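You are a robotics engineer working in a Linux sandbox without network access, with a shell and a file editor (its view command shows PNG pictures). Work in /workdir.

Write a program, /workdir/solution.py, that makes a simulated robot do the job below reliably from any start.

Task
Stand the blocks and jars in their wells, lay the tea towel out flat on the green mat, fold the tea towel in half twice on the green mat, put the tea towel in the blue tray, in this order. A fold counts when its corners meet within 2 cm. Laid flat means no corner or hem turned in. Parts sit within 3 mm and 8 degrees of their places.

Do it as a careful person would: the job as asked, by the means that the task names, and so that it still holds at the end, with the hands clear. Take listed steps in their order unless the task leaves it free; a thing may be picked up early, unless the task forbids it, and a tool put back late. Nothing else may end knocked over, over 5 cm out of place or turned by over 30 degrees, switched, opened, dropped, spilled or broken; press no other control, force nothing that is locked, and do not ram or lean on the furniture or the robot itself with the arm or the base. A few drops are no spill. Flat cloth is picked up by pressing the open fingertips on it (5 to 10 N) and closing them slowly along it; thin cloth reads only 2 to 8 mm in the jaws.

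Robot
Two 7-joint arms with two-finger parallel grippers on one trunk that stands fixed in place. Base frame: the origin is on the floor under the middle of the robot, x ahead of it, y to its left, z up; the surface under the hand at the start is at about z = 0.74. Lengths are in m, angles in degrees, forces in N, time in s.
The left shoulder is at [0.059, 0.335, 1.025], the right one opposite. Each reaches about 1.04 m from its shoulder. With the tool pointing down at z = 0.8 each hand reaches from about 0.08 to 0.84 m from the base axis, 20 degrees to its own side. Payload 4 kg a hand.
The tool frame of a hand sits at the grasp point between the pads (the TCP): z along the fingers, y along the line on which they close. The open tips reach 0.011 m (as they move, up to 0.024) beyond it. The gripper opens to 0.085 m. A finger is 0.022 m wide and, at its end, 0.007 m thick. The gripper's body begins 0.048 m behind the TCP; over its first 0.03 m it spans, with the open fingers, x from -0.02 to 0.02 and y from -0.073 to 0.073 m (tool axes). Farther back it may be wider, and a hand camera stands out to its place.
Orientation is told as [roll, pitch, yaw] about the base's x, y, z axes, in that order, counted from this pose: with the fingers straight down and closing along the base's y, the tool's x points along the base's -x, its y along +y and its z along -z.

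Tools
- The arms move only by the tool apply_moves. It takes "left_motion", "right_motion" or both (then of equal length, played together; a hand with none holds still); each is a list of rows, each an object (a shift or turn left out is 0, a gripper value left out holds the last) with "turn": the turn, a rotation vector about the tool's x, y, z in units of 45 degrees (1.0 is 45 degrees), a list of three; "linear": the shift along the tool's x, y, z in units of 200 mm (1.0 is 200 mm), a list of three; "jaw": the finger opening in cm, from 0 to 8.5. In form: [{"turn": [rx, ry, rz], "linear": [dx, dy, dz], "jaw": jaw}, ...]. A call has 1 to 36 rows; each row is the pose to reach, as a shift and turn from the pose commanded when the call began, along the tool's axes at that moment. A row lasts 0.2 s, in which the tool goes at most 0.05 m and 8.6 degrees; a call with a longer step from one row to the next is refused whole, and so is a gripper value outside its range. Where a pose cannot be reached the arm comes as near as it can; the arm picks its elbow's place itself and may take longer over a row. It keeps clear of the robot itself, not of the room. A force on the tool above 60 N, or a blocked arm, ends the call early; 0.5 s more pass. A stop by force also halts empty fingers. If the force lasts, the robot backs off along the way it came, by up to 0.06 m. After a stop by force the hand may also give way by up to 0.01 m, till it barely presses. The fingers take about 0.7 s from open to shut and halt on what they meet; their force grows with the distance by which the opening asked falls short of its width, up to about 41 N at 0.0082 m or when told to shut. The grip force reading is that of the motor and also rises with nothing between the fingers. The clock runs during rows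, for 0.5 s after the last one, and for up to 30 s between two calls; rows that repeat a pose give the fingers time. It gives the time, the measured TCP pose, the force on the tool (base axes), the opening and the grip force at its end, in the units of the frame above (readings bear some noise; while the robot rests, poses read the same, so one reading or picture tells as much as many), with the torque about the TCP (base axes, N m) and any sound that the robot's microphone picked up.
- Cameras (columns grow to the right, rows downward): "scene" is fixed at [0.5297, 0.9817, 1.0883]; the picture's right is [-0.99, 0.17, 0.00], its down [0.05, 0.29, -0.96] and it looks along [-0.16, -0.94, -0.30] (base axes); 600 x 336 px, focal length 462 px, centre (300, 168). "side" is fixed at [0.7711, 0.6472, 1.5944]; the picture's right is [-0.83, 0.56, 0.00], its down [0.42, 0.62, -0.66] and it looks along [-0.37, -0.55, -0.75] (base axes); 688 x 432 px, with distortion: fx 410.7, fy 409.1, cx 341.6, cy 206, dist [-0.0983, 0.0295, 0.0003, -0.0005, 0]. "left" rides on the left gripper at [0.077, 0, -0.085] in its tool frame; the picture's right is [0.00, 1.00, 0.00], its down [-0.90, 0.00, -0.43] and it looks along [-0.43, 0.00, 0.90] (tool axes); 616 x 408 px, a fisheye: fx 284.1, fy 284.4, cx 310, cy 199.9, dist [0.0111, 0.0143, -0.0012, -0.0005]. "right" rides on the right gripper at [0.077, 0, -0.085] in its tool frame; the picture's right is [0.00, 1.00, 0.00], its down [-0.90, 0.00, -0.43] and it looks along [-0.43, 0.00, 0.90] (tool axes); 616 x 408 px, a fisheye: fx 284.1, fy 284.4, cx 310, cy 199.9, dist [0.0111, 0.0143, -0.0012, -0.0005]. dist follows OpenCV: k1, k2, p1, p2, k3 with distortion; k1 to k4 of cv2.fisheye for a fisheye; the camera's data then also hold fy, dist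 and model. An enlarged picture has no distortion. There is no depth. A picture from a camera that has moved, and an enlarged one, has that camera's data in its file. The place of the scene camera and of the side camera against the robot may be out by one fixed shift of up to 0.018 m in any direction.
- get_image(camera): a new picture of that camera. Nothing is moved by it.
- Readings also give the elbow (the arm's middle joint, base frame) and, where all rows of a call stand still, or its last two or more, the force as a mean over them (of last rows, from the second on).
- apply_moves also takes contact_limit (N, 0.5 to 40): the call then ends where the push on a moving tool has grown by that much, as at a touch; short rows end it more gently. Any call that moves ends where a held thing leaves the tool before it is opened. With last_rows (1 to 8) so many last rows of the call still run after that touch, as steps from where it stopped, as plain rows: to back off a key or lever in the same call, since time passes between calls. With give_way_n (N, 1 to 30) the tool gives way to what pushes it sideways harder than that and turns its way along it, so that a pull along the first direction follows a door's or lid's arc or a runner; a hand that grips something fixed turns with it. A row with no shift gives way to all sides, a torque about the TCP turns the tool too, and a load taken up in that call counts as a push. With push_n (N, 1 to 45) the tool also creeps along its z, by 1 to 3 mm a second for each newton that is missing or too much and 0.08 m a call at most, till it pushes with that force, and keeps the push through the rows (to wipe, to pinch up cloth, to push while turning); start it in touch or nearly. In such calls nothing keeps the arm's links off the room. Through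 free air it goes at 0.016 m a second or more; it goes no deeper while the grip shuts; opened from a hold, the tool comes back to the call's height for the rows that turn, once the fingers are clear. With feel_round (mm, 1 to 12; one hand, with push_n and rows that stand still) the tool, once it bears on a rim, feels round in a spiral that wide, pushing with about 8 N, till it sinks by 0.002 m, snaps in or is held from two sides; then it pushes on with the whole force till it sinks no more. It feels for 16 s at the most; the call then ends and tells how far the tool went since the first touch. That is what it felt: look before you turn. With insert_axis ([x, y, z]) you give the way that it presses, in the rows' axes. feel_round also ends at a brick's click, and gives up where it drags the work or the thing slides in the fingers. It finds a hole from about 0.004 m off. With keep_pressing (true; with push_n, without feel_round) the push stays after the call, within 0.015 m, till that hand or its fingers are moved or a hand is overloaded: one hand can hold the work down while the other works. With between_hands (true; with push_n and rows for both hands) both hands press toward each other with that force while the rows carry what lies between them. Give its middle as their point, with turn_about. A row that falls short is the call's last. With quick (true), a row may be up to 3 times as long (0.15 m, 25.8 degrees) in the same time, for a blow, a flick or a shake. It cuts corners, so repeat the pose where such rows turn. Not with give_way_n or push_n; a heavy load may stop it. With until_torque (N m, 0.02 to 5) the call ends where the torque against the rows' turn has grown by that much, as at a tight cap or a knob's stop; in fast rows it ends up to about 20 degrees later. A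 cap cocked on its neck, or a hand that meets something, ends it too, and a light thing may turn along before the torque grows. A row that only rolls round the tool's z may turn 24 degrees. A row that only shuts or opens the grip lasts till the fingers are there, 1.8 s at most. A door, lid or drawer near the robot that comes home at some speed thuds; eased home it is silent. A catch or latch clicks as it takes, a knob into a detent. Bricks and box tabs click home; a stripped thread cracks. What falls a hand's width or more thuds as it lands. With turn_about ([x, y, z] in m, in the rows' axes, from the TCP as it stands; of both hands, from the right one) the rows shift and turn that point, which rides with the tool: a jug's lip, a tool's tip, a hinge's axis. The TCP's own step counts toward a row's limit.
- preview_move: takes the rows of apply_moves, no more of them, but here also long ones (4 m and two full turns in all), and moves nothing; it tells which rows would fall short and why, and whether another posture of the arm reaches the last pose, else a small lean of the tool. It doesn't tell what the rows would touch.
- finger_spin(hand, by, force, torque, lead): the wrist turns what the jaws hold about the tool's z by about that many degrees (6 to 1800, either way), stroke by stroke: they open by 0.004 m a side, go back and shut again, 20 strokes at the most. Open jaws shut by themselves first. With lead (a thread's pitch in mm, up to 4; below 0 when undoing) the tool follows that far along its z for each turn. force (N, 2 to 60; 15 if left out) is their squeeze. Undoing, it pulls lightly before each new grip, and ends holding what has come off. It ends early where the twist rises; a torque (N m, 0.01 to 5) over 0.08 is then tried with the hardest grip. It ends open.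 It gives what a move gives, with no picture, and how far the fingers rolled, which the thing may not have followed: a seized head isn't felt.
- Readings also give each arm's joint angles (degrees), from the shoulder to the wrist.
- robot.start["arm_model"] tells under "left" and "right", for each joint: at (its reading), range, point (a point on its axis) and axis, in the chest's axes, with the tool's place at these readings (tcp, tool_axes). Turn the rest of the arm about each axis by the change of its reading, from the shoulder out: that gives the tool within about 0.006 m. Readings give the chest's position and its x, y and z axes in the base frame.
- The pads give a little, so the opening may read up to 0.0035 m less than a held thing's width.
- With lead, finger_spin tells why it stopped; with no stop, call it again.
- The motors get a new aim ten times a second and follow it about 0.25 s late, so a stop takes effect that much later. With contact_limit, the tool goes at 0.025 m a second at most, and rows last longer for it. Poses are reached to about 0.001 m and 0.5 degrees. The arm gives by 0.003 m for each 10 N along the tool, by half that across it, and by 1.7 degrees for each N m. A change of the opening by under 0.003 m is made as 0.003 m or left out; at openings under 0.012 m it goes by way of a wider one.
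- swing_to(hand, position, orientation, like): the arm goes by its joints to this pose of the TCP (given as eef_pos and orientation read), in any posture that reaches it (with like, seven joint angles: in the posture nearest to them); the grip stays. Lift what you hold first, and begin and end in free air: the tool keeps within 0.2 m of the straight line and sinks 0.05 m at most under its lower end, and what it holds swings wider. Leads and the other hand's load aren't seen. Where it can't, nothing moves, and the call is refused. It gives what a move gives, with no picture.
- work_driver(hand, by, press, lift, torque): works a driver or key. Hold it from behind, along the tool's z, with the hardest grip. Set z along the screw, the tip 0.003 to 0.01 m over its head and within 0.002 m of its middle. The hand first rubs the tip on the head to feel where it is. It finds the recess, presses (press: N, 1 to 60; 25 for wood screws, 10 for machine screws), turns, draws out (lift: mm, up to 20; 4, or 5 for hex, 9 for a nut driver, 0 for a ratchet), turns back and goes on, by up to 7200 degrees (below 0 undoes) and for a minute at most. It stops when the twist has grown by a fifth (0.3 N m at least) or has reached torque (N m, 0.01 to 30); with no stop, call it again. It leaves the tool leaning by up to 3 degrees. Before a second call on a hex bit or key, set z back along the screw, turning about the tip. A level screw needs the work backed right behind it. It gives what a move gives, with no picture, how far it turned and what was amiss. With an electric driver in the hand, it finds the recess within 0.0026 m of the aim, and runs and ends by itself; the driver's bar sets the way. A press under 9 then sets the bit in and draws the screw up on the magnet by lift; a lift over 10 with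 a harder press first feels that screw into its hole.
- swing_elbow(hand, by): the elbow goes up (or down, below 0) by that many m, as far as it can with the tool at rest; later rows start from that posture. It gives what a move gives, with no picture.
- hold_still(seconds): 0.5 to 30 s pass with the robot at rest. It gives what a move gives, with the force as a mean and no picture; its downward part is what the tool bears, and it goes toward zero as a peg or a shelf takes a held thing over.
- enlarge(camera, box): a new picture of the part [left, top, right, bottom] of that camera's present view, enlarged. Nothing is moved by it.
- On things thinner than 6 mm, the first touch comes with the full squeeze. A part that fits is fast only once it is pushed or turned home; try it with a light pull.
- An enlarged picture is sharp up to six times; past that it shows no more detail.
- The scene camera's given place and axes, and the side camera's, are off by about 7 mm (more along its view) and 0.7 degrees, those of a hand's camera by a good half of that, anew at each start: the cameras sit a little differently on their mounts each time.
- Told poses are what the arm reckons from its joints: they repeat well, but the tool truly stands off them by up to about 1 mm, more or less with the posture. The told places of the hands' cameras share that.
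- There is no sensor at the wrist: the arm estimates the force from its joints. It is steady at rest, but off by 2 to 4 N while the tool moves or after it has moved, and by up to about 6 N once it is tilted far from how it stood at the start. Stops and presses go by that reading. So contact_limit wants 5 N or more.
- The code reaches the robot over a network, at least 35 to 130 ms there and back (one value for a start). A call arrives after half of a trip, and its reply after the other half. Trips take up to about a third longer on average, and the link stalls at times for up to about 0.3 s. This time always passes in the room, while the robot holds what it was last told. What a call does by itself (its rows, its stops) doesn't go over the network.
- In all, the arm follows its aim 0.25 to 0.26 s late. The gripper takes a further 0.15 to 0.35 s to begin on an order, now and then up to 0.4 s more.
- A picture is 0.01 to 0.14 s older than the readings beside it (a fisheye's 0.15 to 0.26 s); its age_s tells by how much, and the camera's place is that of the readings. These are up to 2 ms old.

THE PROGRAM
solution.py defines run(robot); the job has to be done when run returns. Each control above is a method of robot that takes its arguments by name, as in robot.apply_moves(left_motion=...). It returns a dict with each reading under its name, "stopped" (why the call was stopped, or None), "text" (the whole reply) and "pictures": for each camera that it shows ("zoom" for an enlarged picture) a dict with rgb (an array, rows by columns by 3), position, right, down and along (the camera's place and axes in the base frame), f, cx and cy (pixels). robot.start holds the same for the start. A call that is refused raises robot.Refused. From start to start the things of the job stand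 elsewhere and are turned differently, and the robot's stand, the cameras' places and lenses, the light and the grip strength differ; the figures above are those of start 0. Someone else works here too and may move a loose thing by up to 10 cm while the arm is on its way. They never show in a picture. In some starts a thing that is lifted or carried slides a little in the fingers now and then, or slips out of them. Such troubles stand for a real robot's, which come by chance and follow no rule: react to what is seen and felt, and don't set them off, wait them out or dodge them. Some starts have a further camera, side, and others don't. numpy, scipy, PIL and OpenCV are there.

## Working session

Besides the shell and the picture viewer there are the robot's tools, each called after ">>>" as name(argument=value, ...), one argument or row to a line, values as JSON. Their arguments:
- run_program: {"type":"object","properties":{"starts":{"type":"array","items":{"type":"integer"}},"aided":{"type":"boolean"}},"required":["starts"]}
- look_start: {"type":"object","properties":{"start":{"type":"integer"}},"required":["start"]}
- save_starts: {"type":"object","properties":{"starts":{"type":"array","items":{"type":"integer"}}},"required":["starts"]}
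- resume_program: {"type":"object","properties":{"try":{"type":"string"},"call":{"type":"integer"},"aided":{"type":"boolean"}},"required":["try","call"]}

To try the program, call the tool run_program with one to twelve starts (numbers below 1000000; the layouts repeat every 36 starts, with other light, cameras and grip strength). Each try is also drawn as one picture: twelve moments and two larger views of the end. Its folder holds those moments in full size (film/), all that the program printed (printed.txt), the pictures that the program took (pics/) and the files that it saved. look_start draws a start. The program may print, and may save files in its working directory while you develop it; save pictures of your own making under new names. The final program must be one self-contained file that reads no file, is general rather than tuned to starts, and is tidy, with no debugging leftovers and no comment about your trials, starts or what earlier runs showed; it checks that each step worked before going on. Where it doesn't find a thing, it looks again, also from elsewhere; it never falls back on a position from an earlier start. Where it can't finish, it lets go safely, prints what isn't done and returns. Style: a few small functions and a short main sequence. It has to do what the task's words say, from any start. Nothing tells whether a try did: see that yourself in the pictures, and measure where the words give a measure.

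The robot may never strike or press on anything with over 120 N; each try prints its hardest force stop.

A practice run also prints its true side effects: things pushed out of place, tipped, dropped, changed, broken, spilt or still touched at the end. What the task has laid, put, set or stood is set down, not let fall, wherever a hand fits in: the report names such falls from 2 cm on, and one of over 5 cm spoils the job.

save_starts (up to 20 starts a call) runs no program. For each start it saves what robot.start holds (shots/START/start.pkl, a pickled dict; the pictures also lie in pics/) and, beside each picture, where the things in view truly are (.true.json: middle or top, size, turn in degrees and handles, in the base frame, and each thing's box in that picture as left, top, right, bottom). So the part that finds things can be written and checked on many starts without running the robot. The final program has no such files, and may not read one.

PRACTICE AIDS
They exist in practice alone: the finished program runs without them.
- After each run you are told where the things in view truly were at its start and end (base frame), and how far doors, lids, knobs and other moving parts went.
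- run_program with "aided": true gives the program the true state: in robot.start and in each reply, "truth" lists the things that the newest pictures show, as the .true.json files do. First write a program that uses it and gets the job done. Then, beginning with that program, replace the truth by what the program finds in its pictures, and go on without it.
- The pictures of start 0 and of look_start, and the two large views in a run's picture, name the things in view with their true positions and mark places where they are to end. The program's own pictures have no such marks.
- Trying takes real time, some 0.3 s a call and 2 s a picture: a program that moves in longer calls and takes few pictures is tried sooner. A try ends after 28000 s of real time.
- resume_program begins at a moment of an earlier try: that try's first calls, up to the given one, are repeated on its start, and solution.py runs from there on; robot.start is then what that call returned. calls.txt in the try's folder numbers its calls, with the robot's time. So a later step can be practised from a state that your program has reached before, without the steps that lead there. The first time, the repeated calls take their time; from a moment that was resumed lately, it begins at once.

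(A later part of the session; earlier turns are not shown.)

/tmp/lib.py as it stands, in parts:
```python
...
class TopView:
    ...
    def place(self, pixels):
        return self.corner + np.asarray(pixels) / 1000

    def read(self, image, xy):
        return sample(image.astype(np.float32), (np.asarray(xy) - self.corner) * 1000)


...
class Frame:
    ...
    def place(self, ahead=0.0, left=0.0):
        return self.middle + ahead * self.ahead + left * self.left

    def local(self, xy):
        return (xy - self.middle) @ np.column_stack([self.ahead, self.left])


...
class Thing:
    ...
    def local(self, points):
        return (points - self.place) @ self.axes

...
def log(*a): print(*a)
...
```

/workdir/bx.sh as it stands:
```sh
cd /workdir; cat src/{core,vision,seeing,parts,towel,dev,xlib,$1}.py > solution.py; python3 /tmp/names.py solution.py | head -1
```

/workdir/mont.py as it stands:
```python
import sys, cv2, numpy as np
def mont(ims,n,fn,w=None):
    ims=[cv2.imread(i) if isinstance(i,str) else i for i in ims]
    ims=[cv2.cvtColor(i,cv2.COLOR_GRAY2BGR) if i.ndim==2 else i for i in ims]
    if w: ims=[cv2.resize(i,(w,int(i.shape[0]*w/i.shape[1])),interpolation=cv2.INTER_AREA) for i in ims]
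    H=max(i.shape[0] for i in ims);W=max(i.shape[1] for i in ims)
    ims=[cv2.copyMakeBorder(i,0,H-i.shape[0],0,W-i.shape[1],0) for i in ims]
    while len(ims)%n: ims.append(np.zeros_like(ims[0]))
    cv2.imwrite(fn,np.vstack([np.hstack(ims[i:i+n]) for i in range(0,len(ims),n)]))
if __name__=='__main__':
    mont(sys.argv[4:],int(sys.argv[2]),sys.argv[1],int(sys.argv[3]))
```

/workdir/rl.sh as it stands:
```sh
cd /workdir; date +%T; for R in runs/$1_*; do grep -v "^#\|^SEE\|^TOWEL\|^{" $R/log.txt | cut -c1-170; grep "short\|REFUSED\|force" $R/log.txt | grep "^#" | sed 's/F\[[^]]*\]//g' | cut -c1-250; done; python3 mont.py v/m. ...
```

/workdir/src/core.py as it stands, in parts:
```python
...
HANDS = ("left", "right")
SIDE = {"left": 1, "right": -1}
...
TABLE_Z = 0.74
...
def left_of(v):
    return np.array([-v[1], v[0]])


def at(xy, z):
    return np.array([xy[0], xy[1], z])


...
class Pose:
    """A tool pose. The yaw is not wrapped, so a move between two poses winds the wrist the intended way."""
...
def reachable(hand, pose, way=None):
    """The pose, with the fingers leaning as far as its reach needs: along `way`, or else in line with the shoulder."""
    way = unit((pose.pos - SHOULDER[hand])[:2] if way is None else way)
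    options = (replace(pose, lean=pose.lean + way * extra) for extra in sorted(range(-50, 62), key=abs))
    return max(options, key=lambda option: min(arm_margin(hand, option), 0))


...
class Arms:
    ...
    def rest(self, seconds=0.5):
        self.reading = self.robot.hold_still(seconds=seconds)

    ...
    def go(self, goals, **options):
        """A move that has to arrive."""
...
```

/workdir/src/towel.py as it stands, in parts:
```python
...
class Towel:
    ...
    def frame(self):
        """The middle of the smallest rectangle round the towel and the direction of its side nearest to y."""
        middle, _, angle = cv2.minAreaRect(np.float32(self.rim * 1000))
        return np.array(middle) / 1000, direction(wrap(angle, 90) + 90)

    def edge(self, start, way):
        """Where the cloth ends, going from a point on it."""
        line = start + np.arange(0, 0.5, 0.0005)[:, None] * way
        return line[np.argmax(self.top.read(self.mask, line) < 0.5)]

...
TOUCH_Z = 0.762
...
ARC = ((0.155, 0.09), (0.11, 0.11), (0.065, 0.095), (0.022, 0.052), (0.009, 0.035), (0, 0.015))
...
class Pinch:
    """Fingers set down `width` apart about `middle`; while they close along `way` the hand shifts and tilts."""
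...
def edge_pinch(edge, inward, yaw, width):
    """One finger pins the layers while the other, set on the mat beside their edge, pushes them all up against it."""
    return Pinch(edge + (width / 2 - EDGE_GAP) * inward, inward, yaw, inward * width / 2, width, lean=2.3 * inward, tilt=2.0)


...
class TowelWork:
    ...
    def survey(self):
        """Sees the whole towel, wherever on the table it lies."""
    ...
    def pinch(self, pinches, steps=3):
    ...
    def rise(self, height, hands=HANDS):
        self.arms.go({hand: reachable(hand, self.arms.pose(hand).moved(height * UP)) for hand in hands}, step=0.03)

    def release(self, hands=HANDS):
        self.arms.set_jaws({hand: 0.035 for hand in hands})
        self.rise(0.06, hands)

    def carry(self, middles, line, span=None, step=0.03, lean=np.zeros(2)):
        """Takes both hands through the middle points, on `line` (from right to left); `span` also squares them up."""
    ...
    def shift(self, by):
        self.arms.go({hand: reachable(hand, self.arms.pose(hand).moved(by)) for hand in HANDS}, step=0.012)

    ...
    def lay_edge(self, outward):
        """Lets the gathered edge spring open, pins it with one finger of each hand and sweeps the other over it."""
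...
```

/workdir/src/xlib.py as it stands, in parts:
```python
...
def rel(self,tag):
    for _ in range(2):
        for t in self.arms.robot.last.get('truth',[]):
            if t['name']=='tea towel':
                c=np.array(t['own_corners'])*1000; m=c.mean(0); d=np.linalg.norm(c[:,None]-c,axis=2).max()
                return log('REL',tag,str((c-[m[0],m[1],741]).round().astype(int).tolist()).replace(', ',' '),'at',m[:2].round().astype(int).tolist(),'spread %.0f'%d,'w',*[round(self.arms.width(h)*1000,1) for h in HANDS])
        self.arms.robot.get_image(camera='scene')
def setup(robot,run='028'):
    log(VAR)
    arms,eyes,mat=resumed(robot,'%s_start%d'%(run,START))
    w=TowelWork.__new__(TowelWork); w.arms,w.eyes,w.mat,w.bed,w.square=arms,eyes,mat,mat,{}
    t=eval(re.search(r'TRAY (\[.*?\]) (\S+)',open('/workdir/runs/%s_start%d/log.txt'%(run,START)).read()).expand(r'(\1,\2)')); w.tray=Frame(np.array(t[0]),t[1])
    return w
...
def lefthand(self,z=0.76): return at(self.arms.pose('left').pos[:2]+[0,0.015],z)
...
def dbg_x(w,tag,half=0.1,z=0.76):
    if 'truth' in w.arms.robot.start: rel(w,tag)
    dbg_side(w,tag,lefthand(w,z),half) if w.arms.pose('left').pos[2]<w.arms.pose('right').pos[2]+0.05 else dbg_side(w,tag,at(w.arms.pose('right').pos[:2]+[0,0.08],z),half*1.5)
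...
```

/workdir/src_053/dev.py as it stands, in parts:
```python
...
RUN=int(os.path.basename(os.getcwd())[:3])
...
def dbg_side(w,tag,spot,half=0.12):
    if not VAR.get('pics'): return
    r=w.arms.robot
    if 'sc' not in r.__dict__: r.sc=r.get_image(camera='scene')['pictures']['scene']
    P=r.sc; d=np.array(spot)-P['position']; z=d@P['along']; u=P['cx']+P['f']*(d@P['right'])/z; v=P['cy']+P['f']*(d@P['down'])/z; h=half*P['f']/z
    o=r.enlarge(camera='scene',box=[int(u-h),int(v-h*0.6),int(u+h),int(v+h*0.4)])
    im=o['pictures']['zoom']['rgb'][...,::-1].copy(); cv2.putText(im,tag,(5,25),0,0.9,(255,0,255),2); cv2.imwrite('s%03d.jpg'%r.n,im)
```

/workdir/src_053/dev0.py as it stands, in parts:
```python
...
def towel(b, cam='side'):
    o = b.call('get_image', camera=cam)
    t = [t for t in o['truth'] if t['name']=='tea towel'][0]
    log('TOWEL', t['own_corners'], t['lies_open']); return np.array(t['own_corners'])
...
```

View /workdir/v/m.png

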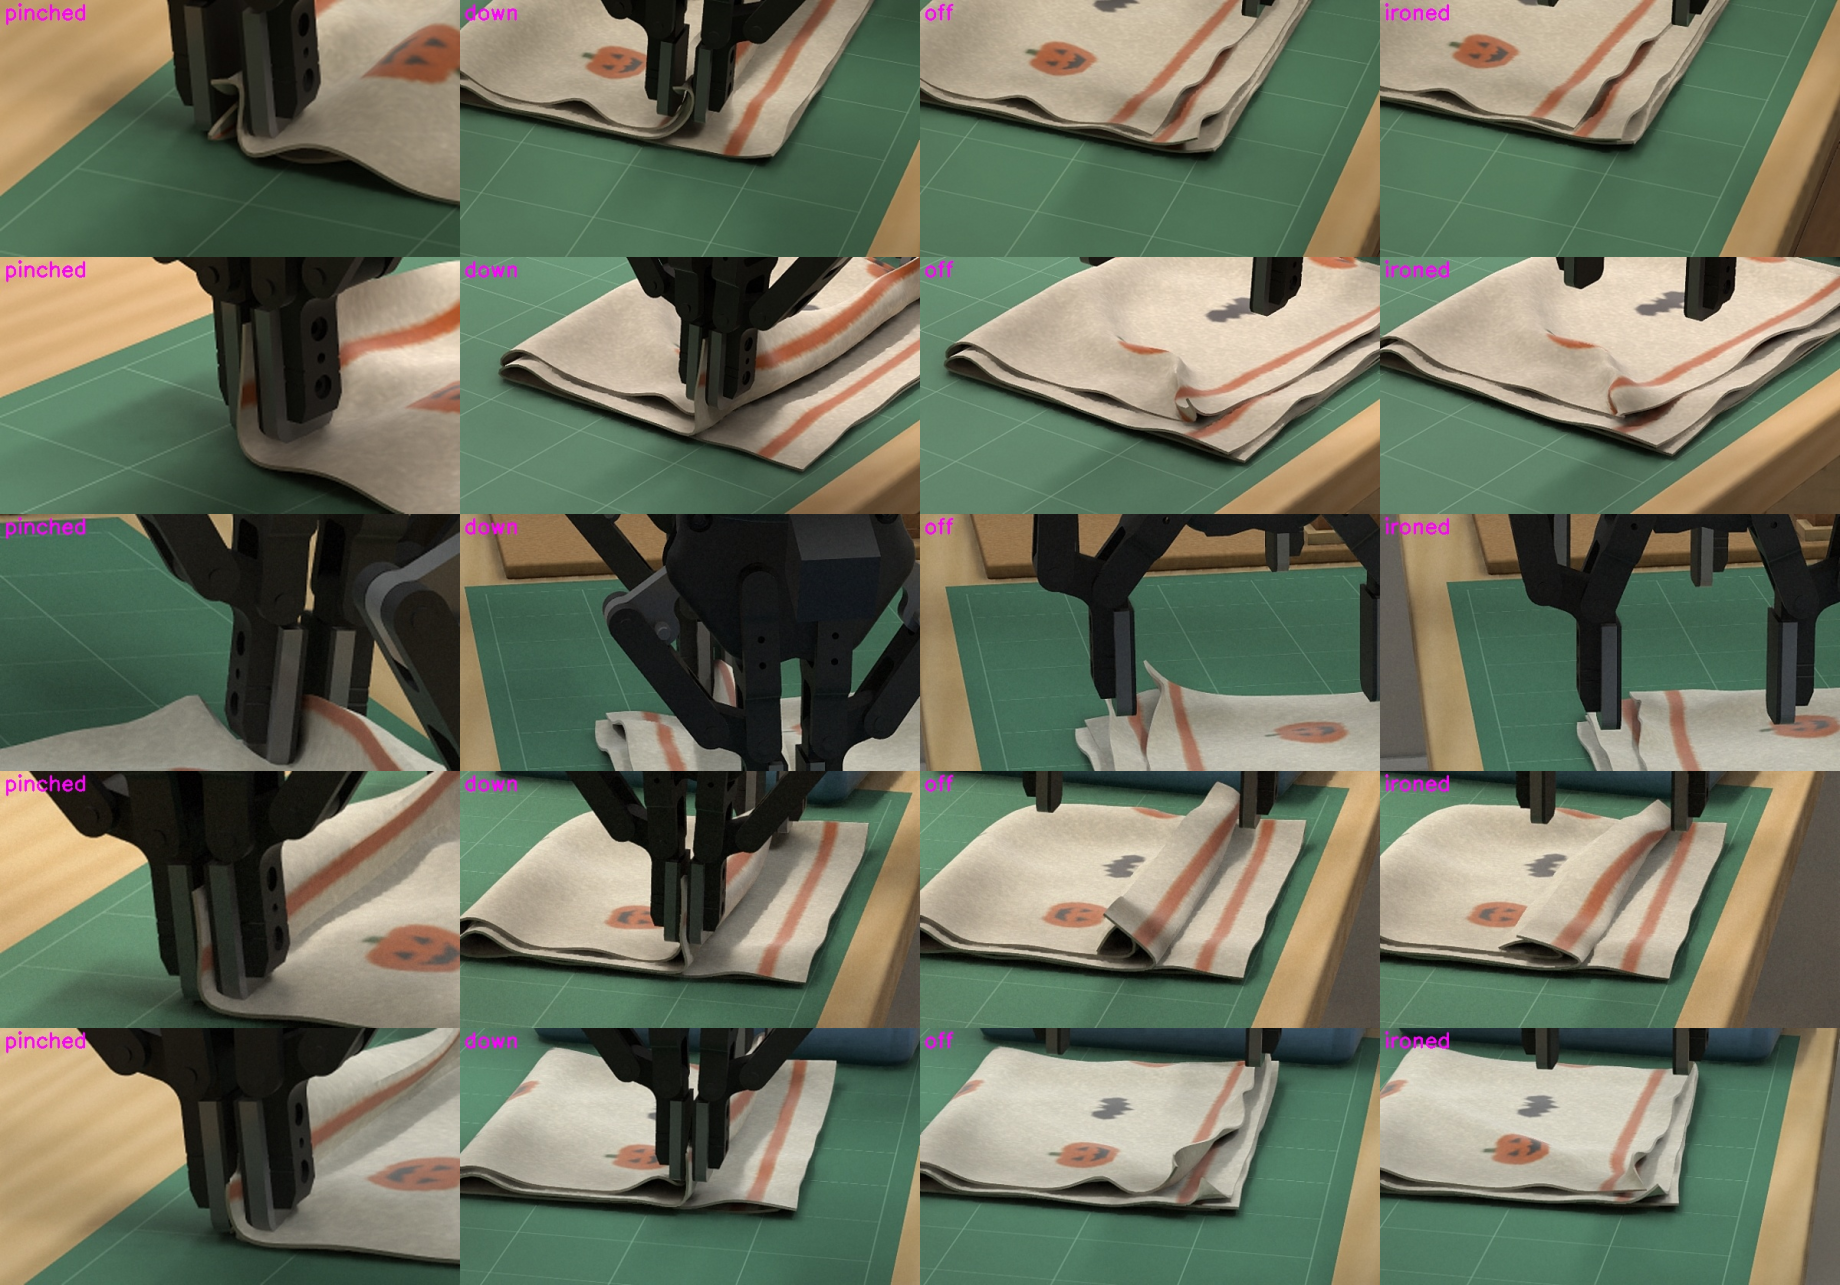

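```bash
cd /workdir; for R in $(grep -l "row-middle" runs/*/log.txt); do echo "-- $R"; grep "^{\|^REL\|row-middle\|Trouble" $R | cut -c1-130; done | head -90; ls runs | cut -c1-3 | uniq | tr '\n' ' '
```

```text
-- runs/046_start115/log.txt
{'steps': 12, 'tries': 1, 'ex': 0.05, 'bias': 0.002, 'tilt': 3, 'pics': 1}
REL start [[160 -2 0] [156 2 0] [-161 3 2] [-156 -4 0]] at [500, 171] spread 321 w 85.1 35.2
row-middle [1.1029, -25.197]
REL pinched [[143 0 0] [139 4 0] [-144 0 2] [-139 -4 0]] at [501, 166] spread 287 w 4.4 3.3
REL hang [[13 5 22] [15 5 27] [-14 -3 28] [-14 -6 24]] at [493, 165] spread 31 w 4.4 3.3
REL down [[9 4 0] [11 8 1] [-18 -4 0] [-3 -10 0]] at [586, 164] spread 31 w 4.4 3.7
REL off [[9 5 0] [11 9 1] [-18 -4 0] [-3 -10 0]] at [586, 164] spread 32 w 35.5 35.2
REL T pinched [[10 6 0] [10 8 1] [-19 -2 0] [0 -10 0]] at [572, 164] spread 31 w 14.1 4.4
REL T hang [[14 6 29] [18 6 31] [-18 0 38] [-16 -10 27]] at [476, 160] spread 38 w 14.1 4.4
REL down [[8 11 0] [10 11 2] [-9 1 0] [-8 -22 0]] at [575, 156] spread 38 w 14.1 4.4
REL off [[8 11 0] [10 11 2] [-10 1 0] [-8 -22 0]] at [576, 155] spread 38 w 34.8 35.2
003 004 005 006 007 008 009 010 011 012 013 014 015 016 017 018 019 020 021 022 023 024 025 026 027 028 029 030 031 032 033 034 035 036 037 038 039 040 041 042 043 044 045 046 047 048 049 050 051 052 054 055 056 057 058 059 060 061 062 063 064 065 
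```

```bash
cd /workdir; for n in 029 030 031 032 033 034 035 036 037 038 039 040 041 042 043 045 047 048 049 050; do for R in runs/${n}_*; do echo "-- $R: $(sed -n '/^def run/,$p' $R/solution.py | grep -c .) lines"; grep "^REL\|^NOW\|^TOWEL" $R/log.txt | tail -3 | cut -c1-120; done; done | head -90; python3 mont.py v/m.png 4 440 runs/046_*/s*.jpg
```

```text
-- runs/029_start143: 10 lines
TOWEL [[561 30 741] [553 31 741] [236 36 741] [244 29 741]] 0.51 0.755 | 01 8 23 10 12 317 30 317
TOWEL [[430 -89 744] [436 -83 742] [434 -94 741] [415 -102 743]] 0.27 0.764 | 01 8 23 20 12 11 30 19
-- runs/030_start143: 10 lines
TOWEL mid [[500 37 842] [490 48 838] [529 37 741] [492 19 744]] 0.23 0.862
TOWEL down [[544 36 747] [533 48 743] [530 38 741] [492 18 744]] 0.25 0.773
TOWEL [[545 27 748] [535 43 745] [527 35 741] [492 18 744]] 0.27 0.771 | 01 19 23 39 12 12 30 53
-- runs/031_start143: 8 lines
TOWEL [[561 30 741] [553 31 741] [236 36 741] [244 29 741]] 0.51 0.755 | 01 8 23 10 12 317 30 317
-- runs/032_start143: 8 lines
TOWEL [[561 30 741] [553 31 741] [236 36 741] [244 29 741]] 0.51 0.755 | 01 8 23 10 12 317 30 317
TOWEL [[554 31 743] [555 31 741] [245 32 741] [254 28 741]] 0.49 0.755 | 01 2 23 9 12 310 30 300
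-- runs/033_start143: 9 lines
TOWEL hang [[399 44 771] [396 46 764] [375 35 766] [382 27 784]] 0.07 0.929
TOWEL down [[432 -85 743] [436 -80 742] [434 -91 741] [407 -101 743]] 0.25 0.768
TOWEL [[432 -84 743] [436 -79 742] [434 -90 741] [407 -101 744]] 0.26 0.763 | 01 6 23 29 12 11 30 30
-- runs/034_start143: 9 lines
TOWEL hang [[400 29 785] [398 32 784] [391 41 750] [403 22 791]] 0.07 0.94
TOWEL down [[421 -99 743] [419 -98 742] [446 -86 741] [402 -108 745]] 0.26 0.779
TOWEL [[421 -99 744] [418 -98 743] [446 -86 741] [402 -108 745]] 0.28 0.768 | 01 3 23 49 12 30 30 21
-- runs/035_start143: 9 lines
TOWEL hang [[390 5 777] [547 33 741] [244 40 741] [417 16 779]] 0.39 0.925
TOWEL down [[418 -149 741] [545 14 741] [237 46 741] [413 -142 743]] 0.43 0.781
TOWEL [[418 -149 741] [545 14 741] [236 48 741] [414 -143 744]] 0.43 0.781 | 01 206 23 261 12 310 30 7
-- runs/036_start143: 9 lines
TOWEL hang [[400 33 785] [398 35 783] [380 53 753] [392 33 786]] 0.06 0.942
TOWEL down [[421 -94 742] [420 -93 741] [447 -75 741] [407 -98 743]] 0.24 0.781
TOWEL [[425 -90 743] [422 -90 741] [448 -72 741] [409 -96 744]] 0.27 0.766 | 01 3 23 45 12 31 30 17
-- runs/037_start143: 8 lines
TOWEL [[570 55 741] [567 70 742] [263 -9 741] [265 40 743]] 0.49 0.773 | 01 15 23 49 12 314 30 305
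TOWEL [[575 53 741] [556 73 741] [269 -9 741] [279 39 743]] 0.48 0.77 | 01 27 23 49 12 298 30 296
TOWEL [[567 38 741] [550 70 741] [264 28 741] [303 28 759]] 0.47 0.769 | 01 36 23 42 12 289 30 264
-- runs/038_start143: 8 lines
TOWEL [[559 21 741] [558 37 743] [249 9 748] [254 38 743]] 0.5 0.759 | 01 16 23 29 12 310 30 305
TOWEL [[561 57 741] [554 55 752] [258 6 747] [266 33 743]] 0.48 0.769 | 01 13 23 28 12 300 30 295
TOWEL [[560 27 741] [555 40 746] [251 14 743] [251 28 744]] 0.48 0.77 | 01 14 23 14 12 305 30 309
-- runs/039_start143: 9 lines
TOWEL thang [[496 21 777] [496 23 780] [495 41 774] [496 27 785]] 0.07 0.934 hands [488, 229, 934] [486, 32, 934] 0.0053
TOWEL tdown [[409 -402 745] [404 -395 745] [406 -378 745] [388 -393 746]] 0.24 0.779 hands [284, -187, 777] [277, -381, 
TOWEL [[410 -401 745] [406 -395 746] [407 -377 745] [389 -393 746]] 0.27 0.784 | 01 7 23 24 12 18 30 22
-- runs/040_start143: 9 lines
TOWEL [[561 30 741] [553 31 741] [236 36 741] [244 29 741]] 0.51 0.755 | 01 8 23 10 12 317 30 317
-- runs/041_start143: 9 lines
TOWEL thang [[300 -72 749] [292 -79 745] [295 -112 833] [283 -120 851]] 0.1 0.943 hands [287, 98, 933] [283, -98, 934] 0
TOWEL tdown [[454 -365 766] [362 -312 748] [350 -400 746] [328 -408 747]] 0.28 0.786 hands [283, -186, 775] [277, -382, 
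TOWEL [[454 -365 765] [362 -312 747] [351 -400 746] [328 -408 748]] 0.3 0.779 | 01 107 23 24 12 88 30 134
-- runs/042_start143: 9 lines
NOW lift [[569 30 741] [559 36 743] [562 28 741] [463 28 741]] 0.813 hands [440, 241, 814] [440, 31, 814]
NOW tdown [[409 -397 745] [407 -387 745] [381 -395 745] [316 -391 745]] 0.773 hands [282, -178, 775] [276, -389, 774]
TOWEL [[410 -397 745] [408 -387 745] [384 -395 745] [319 -390 745]] 0.26 0.769 | 01 10 23 65 12 25 30 91
-- runs/043_start143: 9 lines
NOW mid [[453 31 819] [449 152 744] [633 179 741] [553 28 744]] 0.844 hands [453, 245, 842] [453, 45, 842]
TOWEL [[453 31 819] [449 152 744] [633 179 741] [553 28 744]] 0.38 0.844 | 01 142 23 170 12 185 30 125
TOWEL [[566 35 741] [454 153 744] [633 179 741] [553 28 743]] 0.34 0.779 | 01 162 23 170 12 180 30 14
-- runs/045_start115: 10 lines
NOW lift [[657 167 741] [653 171 741] [664 156 751] [627 160 766]] 0.815 hands [541, 163, 813] [534, -34, 814]
NOW tdown [[500 -199 745] [503 -193 747] [521 -217 754] [480 -207 768]] 0.78 hands [380, -208, 776] [379, -405, 774]
TOWEL [[511 -203 745] [515 -198 747] [531 -223 754] [492 -211 768]] 0.27 0.769 | 01 6 23 43 12 30 30 30
-- runs/047_start115: 7 lines
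REL T hang [[36 37 137] [-28 -102 5] [-6 35 2] [-2 30 0]] at [350, 131] spread 202 w 3.0 5.2
REL down [[32 51 3] [38 -149 2] [-36 51 2] [-32 46 0]] at [384, 117] spread 213 w 3.0 4.4
REL off [[28 50 3] [39 -148 3] [-35 52 2] [-31 47 0]] at [383, 116] spread 213 w 80.3 80.7
-- runs/048_start115: 7 lines
REL T hang [[32 6 0] [36 -14 0] [4 78 152] [-73 -70 0]] at [400, 86] spread 225 w 2.2 6.7
REL down [[50 24 0] [70 13 1] [-42 56 16] [-78 -92 2]] at [472, 107] spread 181 w 2.2 6.7
REL off [[57 26 0] [75 16 0] [-59 48 8] [-72 -92 2]] at [467, 106] spread 182 w 80.3 79.5
-- runs/049_start115: 6 lines
REL T hang [[14 31 169] [12 37 168] [18 35 139] [-46 -103 1]] at [366, 137] spread 226 w 3.7 6.3
REL down [[-2 27 38] [-3 33 38] [-4 31 8] [9 -90 2]] at [411, 143] spread 129 w 3.7 6.3
REL off [[-8 26 32] [-8 30 32] [-2 32 0] [18 -88 1]] at [402, 141] spread 125 w 79.9 80.7
-- runs/050_start115: 6 lines
REL T hang [[0 4 156] [2 -2 160] [3 0 136] [-4 -2 122]] at [397, 162] spread 38 w 7.0 6.3
REL down [[3 4 27] [6 -1 31] [2 1 6] [-12 -3 0]] at [425, 160] spread 36 w 7.0 6.3
REL off [[1 3 18] [1 0 15] [3 2 0] [-5 -4 0]] at [392, 163] spread 20 w 79.9 79.9
```

View /workdir/v/m.png

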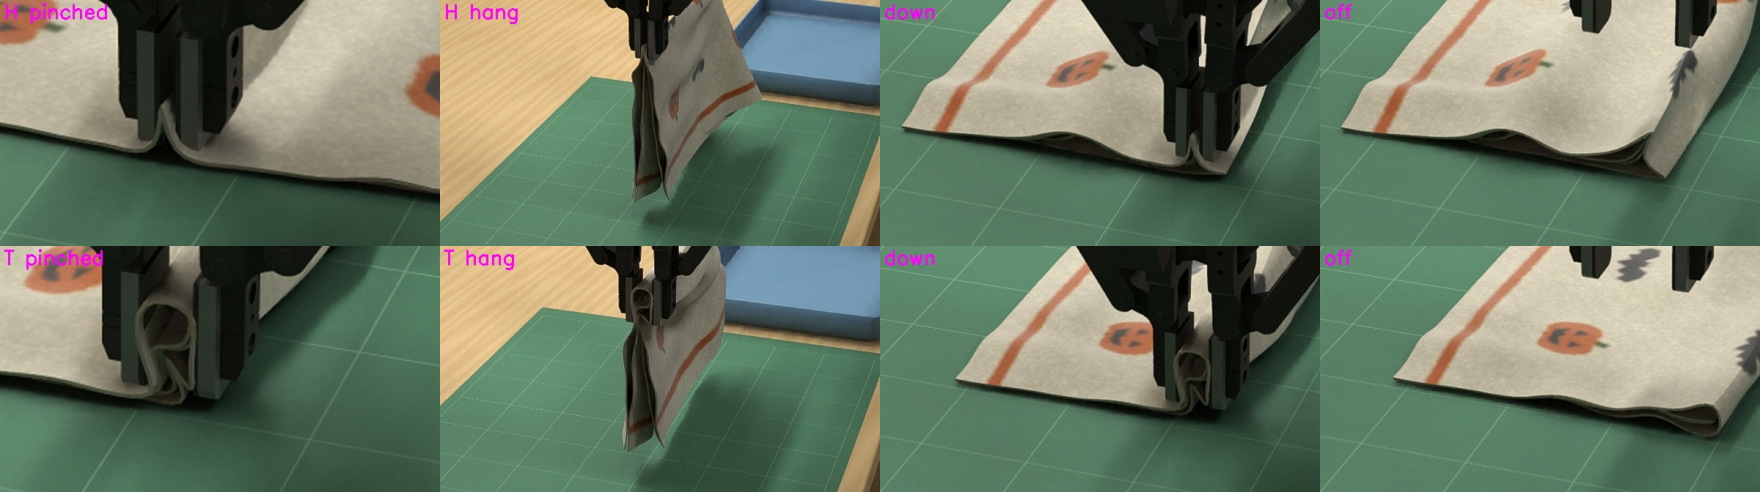

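```bash
cd /workdir; cat > src/e15.py <<'E'
VAR=dict(steps=12,tries=1,ex=0.03,bias=0.002,pics=1)
def H2(self,towel,p,path,way=-1,w=0.055,inset=0.014,k=0.0,step=0.02,lean=0):
    middle,line=towel.frame(); way=way*self.mat.ahead; P={}
    for hand,yaw in zip(HANDS,(-90,-270)):
        out=SIDE[hand]*line
        end=towel.edge(middle,out)-0.03*out
        centre=(towel.edge(end,left_of(line))+towel.edge(end,-left_of(line)))/2
        P[hand]=Pinch(towel.edge(centre-(p+SIDE[hand]*k)*way,out)-inset*out,left_of(line),yaw,width=w)
    self.pinch(P,16); dbg_x(self,'pinched',0.06)
    self.rise(0.06); dbg_x(self,'tent',0.1)
    self.rise(0.11)
    end=self.mat.place(-0.09*-way@self.mat.ahead,self.mat.local(middle)[1]); L=-way*lean
    pts=[at(end-way*b,TABLE_Z+h) for b,h in path]
    self.carry(pts[:1],self.mat.left,lean=L); self.arms.rest(1.0); dbg_x(self,'hang',0.17,0.84)
    self.carry(pts[1:3],self.mat.left,step=step,lean=L); rel(self,'touch'); dbg_side(self,'touch',lefthand(self,0.77)+at(-way*0.03,0),0.1)
    self.carry(pts[3:],self.mat.left,step=step,lean=L); rel(self,'down'); spot=lefthand(self)+at(-way*0.07,0); dbg_side(self,'down',spot,0.11)
    self.release(); rel(self,'off'); dbg_side(self,'off',spot,0.11)
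A=((0.22,0.185),(0.19,0.165),(0.15,0.13),(0.03,0.05),(0,0.031))
B=((0.27,0.185),(0.25,0.165),(0.15,0.135),(0.04,0.06),(0,0.031))
def run(robot):
    try:
        w=setup(robot); towel=w.survey(); rel(w,'start')
        {66:lambda:H2(w,towel,0.007,A),67:lambda:H2(w,towel,0.007,B),68:lambda:H2(w,towel,0.007,A,way=1)}[RUN]()
    except Exception as e:
        import traceback; log(traceback.format_exc()[-700:])
E
bash bx.sh e15
```

```text
undefined {}
```

>>> resume_program(
  try="028_start115",
  call=126,
  aided=true,
)

```text
start 115: the program ran to its end; ended at 309 s after 28 calls; force stops 0; side effects: none; picture: runs/066_start115/film.png
truly, at the start (base frame, m): round printing block middle [0.457, 0.418, 0.769], turned -142.0 degrees; square printing block middle [0.378, 0.557, 0.769], turned -70.0 degrees; oblong printing block middle [0.473, 0.495, 0.769], turned -82.0 degrees; three-sided printing block middle [0.396, 0.446, 0.769], turned 175.0 degrees; six-sided printing block middle [0.463, 0.557, 0.769], turned -78.0 degrees; ink jar middle [0.362, 0.375, 0.752], turned 0.0 degrees; ink jar middle [0.391, 0.494, 0.77], turned -126.0 degrees; tea towel middle [0.542, 0.165, 0.76], its own corners [[0.561, 0.021, 0.741], [0.602, 0.188, 0.741], [0.487, 0.256, 0.741], [0.476, 0.145, 0.741]], 26% lying open; green mat top [0.503, 0.12, 0.74], turned -90.0 degrees; linen tray top [0.437, -0.308, 0.744], turned -90.0 degrees; printing set board middle [0.513, 0.495, 0.748], turned -90.0 degrees; printing block holder middle [0.598, 0.495, 0.758], turned -90.0 degrees
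truly, at the end (base frame, m): round printing block middle [0.457, 0.419, 0.769], turned -142.0 degrees; square printing block middle [0.378, 0.558, 0.769], turned -70.0 degrees; oblong printing block middle [0.473, 0.496, 0.769], turned -82.0 degrees; three-sided printing block middle [0.396, 0.447, 0.769], turned 175.0 degrees; six-sided printing block middle [0.463, 0.558, 0.769], turned -78.0 degrees; ink jar middle [0.36, 0.381, 0.752], turned 0.0 degrees; ink jar middle [0.391, 0.495, 0.77], turned -126.0 degrees; tea towel middle [0.488, 0.036, 0.746], its own corners [[0.628, 0.06, 0.741], [0.541, 0.163, 0.743], [0.554, 0.163, 0.741], [0.497, 0.067, 0.741]], 32% lying open; green mat top [0.503, 0.12, 0.74], turned -90.0 degrees; linen tray top [0.437, -0.308, 0.744], turned -90.0 degrees; blue tray middle [0.437, -0.308, 0.755], turned -90.0 degrees; printing set board middle [0.513, 0.496, 0.748], turned -90.0 degrees; printing block holder middle [0.598, 0.496, 0.758], turned -90.0 degrees
```

>>> resume_program(
  try="028_start115",
  call=126,
  aided=true,
)

```text
start 115: the program ran to its end; ended at 312 s after 28 calls; force stops 0; side effects: none; picture: runs/067_start115/film.png
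truly, at the start (base frame, m): round printing block middle [0.457, 0.418, 0.769], turned -142.0 degrees; square printing block middle [0.378, 0.557, 0.769], turned -70.0 degrees; oblong printing block middle [0.473, 0.495, 0.769], turned -82.0 degrees; three-sided printing block middle [0.396, 0.446, 0.769], turned 175.0 degrees; six-sided printing block middle [0.463, 0.557, 0.769], turned -78.0 degrees; ink jar middle [0.362, 0.375, 0.752], turned 0.0 degrees; ink jar middle [0.391, 0.494, 0.77], turned -126.0 degrees; tea towel middle [0.542, 0.165, 0.76], its own corners [[0.561, 0.021, 0.741], [0.602, 0.188, 0.741], [0.487, 0.256, 0.741], [0.476, 0.145, 0.741]], 26% lying open; green mat top [0.503, 0.12, 0.74], turned -90.0 degrees; linen tray top [0.437, -0.308, 0.744], turned -90.0 degrees; printing set board middle [0.513, 0.495, 0.748], turned -90.0 degrees; printing block holder middle [0.598, 0.495, 0.758], turned -90.0 degrees
truly, at the end (base frame, m): round printing block middle [0.457, 0.419, 0.769], turned -142.0 degrees; square printing block middle [0.378, 0.558, 0.769], turned -70.0 degrees; oblong printing block middle [0.473, 0.496, 0.769], turned -82.0 degrees; three-sided printing block middle [0.396, 0.447, 0.769], turned 175.0 degrees; six-sided printing block middle [0.463, 0.558, 0.769], turned -78.0 degrees; ink jar middle [0.36, 0.381, 0.752], turned 0.0 degrees; ink jar middle [0.391, 0.495, 0.77], turned -126.0 degrees; tea towel middle [0.49, 0.032, 0.748], its own corners [[0.634, 0.015, 0.741], [0.542, 0.165, 0.743], [0.554, 0.165, 0.741], [0.521, 0.05, 0.741]], 31% lying open; green mat top [0.503, 0.12, 0.74], turned -90.0 degrees; linen tray top [0.437, -0.308, 0.744], turned -90.0 degrees; blue tray middle [0.437, -0.308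, 0.755], turned -90.0 degrees; printing set board middle [0.513, 0.496, 0.748], turned -90.0 degrees; printing block holder middle [0.598, 0.496, 0.758], turned -90.0 degrees
```

>>> resume_program(
  try="028_start115",
  call=126,
  aided=true,
)

```text
start 115: the program ran to its end; ended at 310 s after 28 calls; force stops 0; side effects: none; picture: runs/068_start115/film.png
truly, at the start (base frame, m): round printing block middle [0.457, 0.418, 0.769], turned -142.0 degrees; square printing block middle [0.378, 0.557, 0.769], turned -70.0 degrees; oblong printing block middle [0.473, 0.495, 0.769], turned -82.0 degrees; three-sided printing block middle [0.396, 0.446, 0.769], turned 175.0 degrees; six-sided printing block middle [0.463, 0.557, 0.769], turned -78.0 degrees; ink jar middle [0.362, 0.375, 0.752], turned 0.0 degrees; ink jar middle [0.391, 0.494, 0.77], turned -126.0 degrees; tea towel middle [0.542, 0.165, 0.76], its own corners [[0.561, 0.021, 0.741], [0.602, 0.188, 0.741], [0.487, 0.256, 0.741], [0.476, 0.145, 0.741]], 26% lying open; green mat top [0.503, 0.12, 0.74], turned -90.0 degrees; linen tray top [0.437, -0.308, 0.744], turned -90.0 degrees; printing set board middle [0.513, 0.495, 0.748], turned -90.0 degrees; printing block holder middle [0.598, 0.495, 0.758], turned -90.0 degrees
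truly, at the end (base frame, m): round printing block middle [0.457, 0.419, 0.769], turned -142.0 degrees; square printing block middle [0.378, 0.558, 0.769], turned -70.0 degrees; oblong printing block middle [0.473, 0.496, 0.769], turned -82.0 degrees; three-sided printing block middle [0.396, 0.447, 0.769], turned 175.0 degrees; six-sided printing block middle [0.463, 0.558, 0.769], turned -78.0 degrees; ink jar middle [0.36, 0.381, 0.752], turned 0.0 degrees; ink jar middle [0.391, 0.495, 0.77], turned -126.0 degrees; tea towel middle [0.52, 0.034, 0.749], its own corners [[0.505, 0.059, 0.741], [0.453, 0.16, 0.742], [0.464, 0.166, 0.744], [0.418, 0.103, 0.741]], 30% lying open; green mat top [0.503, 0.12, 0.74], turned -90.0 degrees; linen tray top [0.437, -0.308, 0.744], turned -90.0 degrees; blue tray middle [0.437, -0.308, 0.755], turned -90.0 degrees; printing block holder middle [0.598, 0.496, 0.758], turned -90.0 degrees; printing set board middle [0.513, 0.496, 0.748], turned -90.0 degrees
```

```bash
cd /workdir; for n in 066 067 068; do bash rl.sh $n; done; python3 mont.py v/m.png 6 300 runs/06[678]_*/s*.jpg
```

```text
04:41:16
REL start [[160 -2 0] [156 2 0] [-161 3 2] [-156 -4 0]] at [500, 171] spread 321 w 85.1 35.2
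REL pinched [[139 -2 0] [134 2 0] [-139 4 2] [-135 -2 0]] at [501, 170] spread 278 w 10.4 4.1
REL tent [[122 -7 0] [113 3 0] [-119 5 2] [-117 -2 0]] at [502, 166] spread 241 w 10.4 4.1
REL hang [[19 -22 0] [36 36 32] [10 42 17] [-66 -56 2]] at [604, 127] spread 141 w 10.4 4.1
REL touch [[31 -20 0] [14 33 0] [10 42 0] [-55 -55 2]] at [593, 125] spread 117 w 10.4 4.1
REL down [[72 -53 0] [-14 50 2] [0 49 0] [-58 -46 0]] at [555, 113] spread 134 w 10.4 4.1
REL off [[73 -53 0] [-14 50 2] [-1 50 0] [-58 -46 0]] at [555, 113] spread 135 w 35.5 35.2
04:41:16
REL start [[160 -2 0] [156 2 0] [-161 3 2] [-156 -4 0]] at [500, 171] spread 321 w 85.1 35.2
REL pinched [[140 -2 0] [134 2 0] [-138 4 2] [-136 -3 0]] at [500, 169] spread 278 w 11.5 3.7
REL tent [[125 -8 0] [113 4 0] [-119 6 2] [-118 -2 0]] at [501, 164] spread 244 w 11.5 3.7
REL hang [[13 -30 0] [34 43 31] [17 51 16] [-65 -64 3]] at [648, 115] spread 148 w 11.5 3.7
REL touch [[45 -34 0] [-5 44 1] [-1 56 0] [-38 -66 3]] at [618, 116] spread 128 w 11.5 3.7
REL down [[71 -83 0] [-21 66 2] [-8 66 0] [-42 -49 0]] at [563, 99] spread 175 w 11.5 3.7
REL off [[71 -84 0] [-21 66 2] [-9 66 0] [-42 -49 0]] at [563, 99] spread 176 w 35.5 34.8
04:41:16
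REL start [[160 -2 0] [156 2 0] [-161 3 2] [-156 -4 0]] at [500, 171] spread 321 w 85.1 35.2
REL pinched [[140 -2 0] [134 2 0] [-140 3 2] [-135 -3 0]] at [501, 168] spread 280 w 11.5 3.7
REL tent [[125 -6 0] [115 0 0] [-119 8 2] [-121 -2 1]] at [502, 164] spread 246 w 11.5 3.7
REL hang [[80 -60 0] [-20 30 15] [-42 47 32] [-19 -17 2]] at [399, 124] spread 165 w 11.5 3.7
REL touch [[63 -62 0] [-3 39 0] [-22 39 0] [-37 -15 0]] at [417, 124] spread 132 w 11.5 3.7
REL down [[45 -63 0] [-8 38 1] [4 44 3] [-40 -18 0]] at [458, 123] spread 115 w 11.5 3.7
REL off [[45 -63 0] [-7 38 1] [4 44 3] [-42 -19 0]] at [460, 122] spread 115 w 35.5 35.5
```

View /workdir/v/m.png

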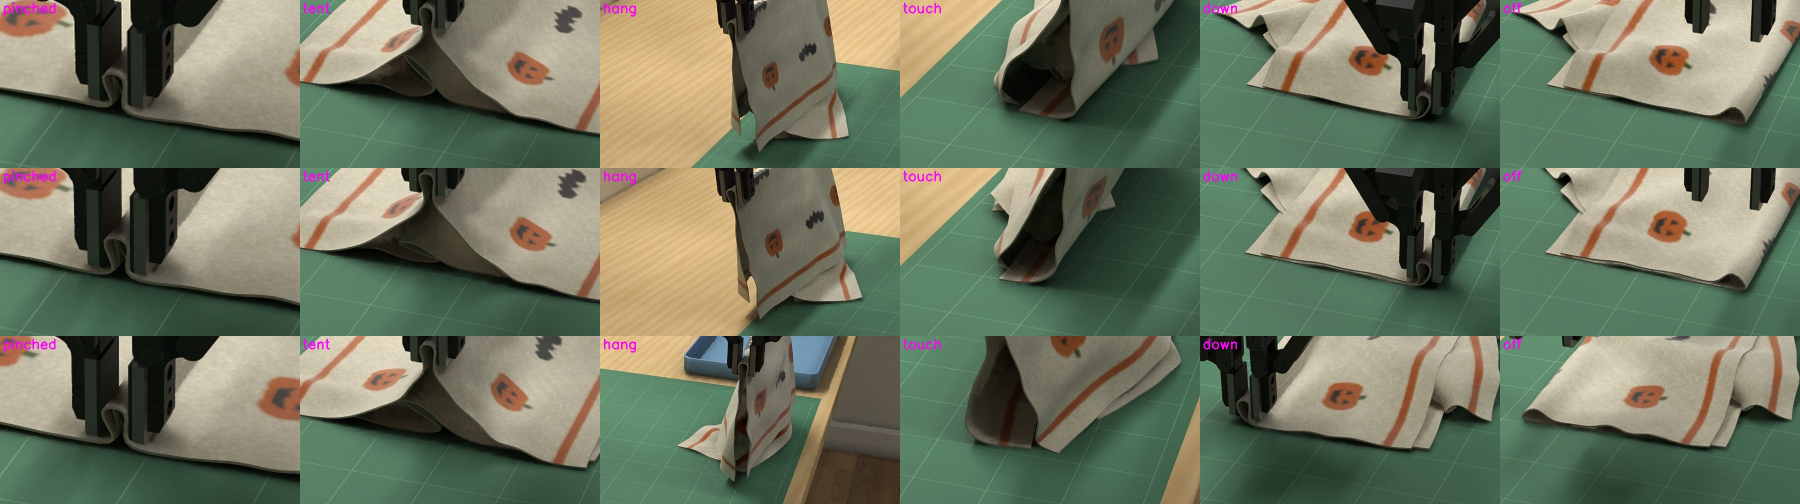

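```bash
cd /workdir; python3 - <<'E'
s=open('src/e15.py').read()
s=s.replace("end=self.mat.place(-0.09*-way@self.mat.ahead,self.mat.local(middle)[1]); L=-way*lean","end=self.mat.place(0.0 if lean else 0.09*way@self.mat.ahead,self.mat.local(middle)[1]-0.04); L=-way*lean")
a=s.index('def run(')
s=s[:a]+'''def C2(self,towel,inset,short,w=0.048,arc=ARC,iron=True):
    middle,line=towel.frame(); out=-left_of(line); P={}
    for hand,yaw,i in zip(HANDS,(-90,-270),(inset,0.018)):
        end=towel.edge(towel.edge(middle,out)-0.03*out,SIDE[hand]*line)
        P[hand]=edge_pinch(towel.edge(end-i*SIDE[hand]*line,out),-out,yaw,w)
    Y=np.array([0,inset-0.018,0])
    self.pinch(P,13); rel(self,'pinched'); dbg_side(self,'pinched',lefthand(self)+Y,0.08)
    self.shift(at(-0.035*out,0.05)); rel(self,'peeled'); dbg_side(self,'peeled',lefthand(self,0.78)+Y,0.1)
    paths={}
    for hand in HANDS:
        pose=self.arms.pose(hand); end=towel.edge(pose.pos[:2],-out)+(w+short)*out
        lean=pose.lean-(pose.lean@out)*out
        paths[hand]=[reachable(hand,Pose(at(end+b*out,TOUCH_Z+h),pose.yaw,lean)) for b,h in arc]
    self.arms.go({h:p[:3] for h,p in paths.items()},step=0.015); dbg_side(self,'over',lefthand(self,0.8)+Y,0.13)
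    self.arms.go({h:p[3:] for h,p in paths.items()},step=0.015)
    self.lay_edge(-out)
def run(robot):
    try:
        w=setup(robot); towel=w.survey(); rel(w,'start')
        C=((0.21,0.175),(0.18,0.155),(0.14,0.12),(0.03,0.045),(0,0.028))
        {69:lambda:C2(w,towel,0.05,-0.003),70:lambda:C2(w,towel,0.07,-0.003),71:lambda:H2(w,towel,0.0,C,lean=50,inset=0.016)}[RUN]()
    except Exception as e:
        import traceback; log(traceback.format_exc()[-700:])
'''
open('src/e15.py','w').write(s)
E
bash bx.sh e15
```

```text
undefined {}
```

>>> resume_program(
  try="028_start115",
  call=126,
  aided=true,
)

```text
start 115: the program ran to its end; ended at 318 s after 34 calls; force stops 0; side effects: none; picture: runs/069_start115/film.png
truly, at the start (base frame, m): round printing block middle [0.457, 0.418, 0.769], turned -142.0 degrees; square printing block middle [0.378, 0.557, 0.769], turned -70.0 degrees; oblong printing block middle [0.473, 0.495, 0.769], turned -82.0 degrees; three-sided printing block middle [0.396, 0.446, 0.769], turned 175.0 degrees; six-sided printing block middle [0.463, 0.557, 0.769], turned -78.0 degrees; ink jar middle [0.362, 0.375, 0.752], turned 0.0 degrees; ink jar middle [0.391, 0.494, 0.77], turned -126.0 degrees; tea towel middle [0.542, 0.165, 0.76], its own corners [[0.561, 0.021, 0.741], [0.602, 0.188, 0.741], [0.487, 0.256, 0.741], [0.476, 0.145, 0.741]], 26% lying open; green mat top [0.503, 0.12, 0.74], turned -90.0 degrees; linen tray top [0.437, -0.308, 0.744], turned -90.0 degrees; printing set board middle [0.513, 0.495, 0.748], turned -90.0 degrees; printing block holder middle [0.598, 0.495, 0.758], turned -90.0 degrees
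truly, at the end (base frame, m): round printing block middle [0.457, 0.419, 0.769], turned -142.0 degrees; square printing block middle [0.378, 0.558, 0.769], turned -70.0 degrees; oblong printing block middle [0.473, 0.496, 0.769], turned -82.0 degrees; three-sided printing block middle [0.396, 0.447, 0.769], turned 175.0 degrees; six-sided printing block middle [0.463, 0.558, 0.769], turned -78.0 degrees; ink jar middle [0.36, 0.381, 0.752], turned 0.0 degrees; ink jar middle [0.391, 0.495, 0.77], turned -126.0 degrees; tea towel middle [0.406, 0.062, 0.743], its own corners [[0.334, 0.169, 0.752], [0.327, 0.174, 0.747], [0.329, 0.172, 0.743], [0.335, 0.165, 0.741]], 26% lying open; green mat top [0.503, 0.12, 0.74], turned -90.0 degrees; linen tray top [0.437, -0.308, 0.744], turned -90.0 degrees; blue tray middle [0.437, -0.308, 0.755], turned -90.0 degrees; printing set board middle [0.513, 0.496, 0.748], turned -90.0 degrees; printing block holder middle [0.598, 0.496, 0.758], turned -90.0 degrees
```

>>> resume_program(
  try="028_start115",
  call=126,
  aided=true,
)

```text
start 115: the program ran to its end; ended at 322 s after 34 calls; force stops 0; side effects: none; picture: runs/070_start115/film.png
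truly, at the start (base frame, m): round printing block middle [0.457, 0.418, 0.769], turned -142.0 degrees; square printing block middle [0.378, 0.557, 0.769], turned -70.0 degrees; oblong printing block middle [0.473, 0.495, 0.769], turned -82.0 degrees; three-sided printing block middle [0.396, 0.446, 0.769], turned 175.0 degrees; six-sided printing block middle [0.463, 0.557, 0.769], turned -78.0 degrees; ink jar middle [0.362, 0.375, 0.752], turned 0.0 degrees; ink jar middle [0.391, 0.494, 0.77], turned -126.0 degrees; tea towel middle [0.542, 0.165, 0.76], its own corners [[0.561, 0.021, 0.741], [0.602, 0.188, 0.741], [0.487, 0.256, 0.741], [0.476, 0.145, 0.741]], 26% lying open; green mat top [0.503, 0.12, 0.74], turned -90.0 degrees; linen tray top [0.437, -0.308, 0.744], turned -90.0 degrees; printing set board middle [0.513, 0.495, 0.748], turned -90.0 degrees; printing block holder middle [0.598, 0.495, 0.758], turned -90.0 degrees
truly, at the end (base frame, m): round printing block middle [0.457, 0.419, 0.769], turned -142.0 degrees; square printing block middle [0.378, 0.558, 0.769], turned -70.0 degrees; oblong printing block middle [0.473, 0.496, 0.769], turned -82.0 degrees; three-sided printing block middle [0.396, 0.447, 0.769], turned 175.0 degrees; six-sided printing block middle [0.463, 0.558, 0.769], turned -78.0 degrees; ink jar middle [0.36, 0.381, 0.752], turned 0.0 degrees; ink jar middle [0.391, 0.495, 0.77], turned -126.0 degrees; tea towel middle [0.413, 0.059, 0.743], its own corners [[0.347, 0.17, 0.75], [0.34, 0.174, 0.747], [0.342, 0.172, 0.743], [0.347, 0.165, 0.741]], 26% lying open; green mat top [0.503, 0.12, 0.74], turned -90.0 degrees; linen tray top [0.437, -0.308, 0.744], turned -90.0 degrees; blue tray middle [0.437, -0.308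, 0.755], turned -90.0 degrees; printing set board middle [0.513, 0.496, 0.748], turned -90.0 degrees
```

>>> resume_program(
  try="028_start115",
  call=126,
  aided=true,
)

```text
start 115: the program ran to its end; ended at 309 s after 27 calls; force stops 0; side effects: none; picture: runs/071_start115/film.png
truly, at the start (base frame, m): round printing block middle [0.457, 0.418, 0.769], turned -142.0 degrees; square printing block middle [0.378, 0.557, 0.769], turned -70.0 degrees; oblong printing block middle [0.473, 0.495, 0.769], turned -82.0 degrees; three-sided printing block middle [0.396, 0.446, 0.769], turned 175.0 degrees; six-sided printing block middle [0.463, 0.557, 0.769], turned -78.0 degrees; ink jar middle [0.362, 0.375, 0.752], turned 0.0 degrees; ink jar middle [0.391, 0.494, 0.77], turned -126.0 degrees; tea towel middle [0.542, 0.165, 0.76], its own corners [[0.561, 0.021, 0.741], [0.602, 0.188, 0.741], [0.487, 0.256, 0.741], [0.476, 0.145, 0.741]], 26% lying open; green mat top [0.503, 0.12, 0.74], turned -90.0 degrees; linen tray top [0.437, -0.308, 0.744], turned -90.0 degrees; printing set board middle [0.513, 0.495, 0.748], turned -90.0 degrees; printing block holder middle [0.598, 0.495, 0.758], turned -90.0 degrees
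truly, at the end (base frame, m): round printing block middle [0.457, 0.419, 0.769], turned -142.0 degrees; square printing block middle [0.378, 0.558, 0.769], turned -70.0 degrees; oblong printing block middle [0.473, 0.496, 0.769], turned -82.0 degrees; three-sided printing block middle [0.396, 0.447, 0.769], turned 175.0 degrees; six-sided printing block middle [0.463, 0.558, 0.769], turned -78.0 degrees; ink jar middle [0.36, 0.381, 0.752], turned 0.0 degrees; ink jar middle [0.391, 0.495, 0.77], turned -126.0 degrees; tea towel middle [0.586, 0.022, 0.743], its own corners [[0.668, 0.129, 0.742], [0.649, 0.141, 0.741], [0.656, 0.131, 0.741], [0.664, 0.124, 0.741]], 27% lying open; green mat top [0.503, 0.12, 0.74], turned -90.0 degrees; linen tray top [0.437, -0.308, 0.744], turned -90.0 degrees; blue tray middle [0.437, -0.308, 0.755], turned -90.0 degrees; printing set board middle [0.513, 0.496, 0.748], turned -90.0 degrees; printing block holder middle [0.598, 0.496, 0.758], turned -90.0 degrees
```

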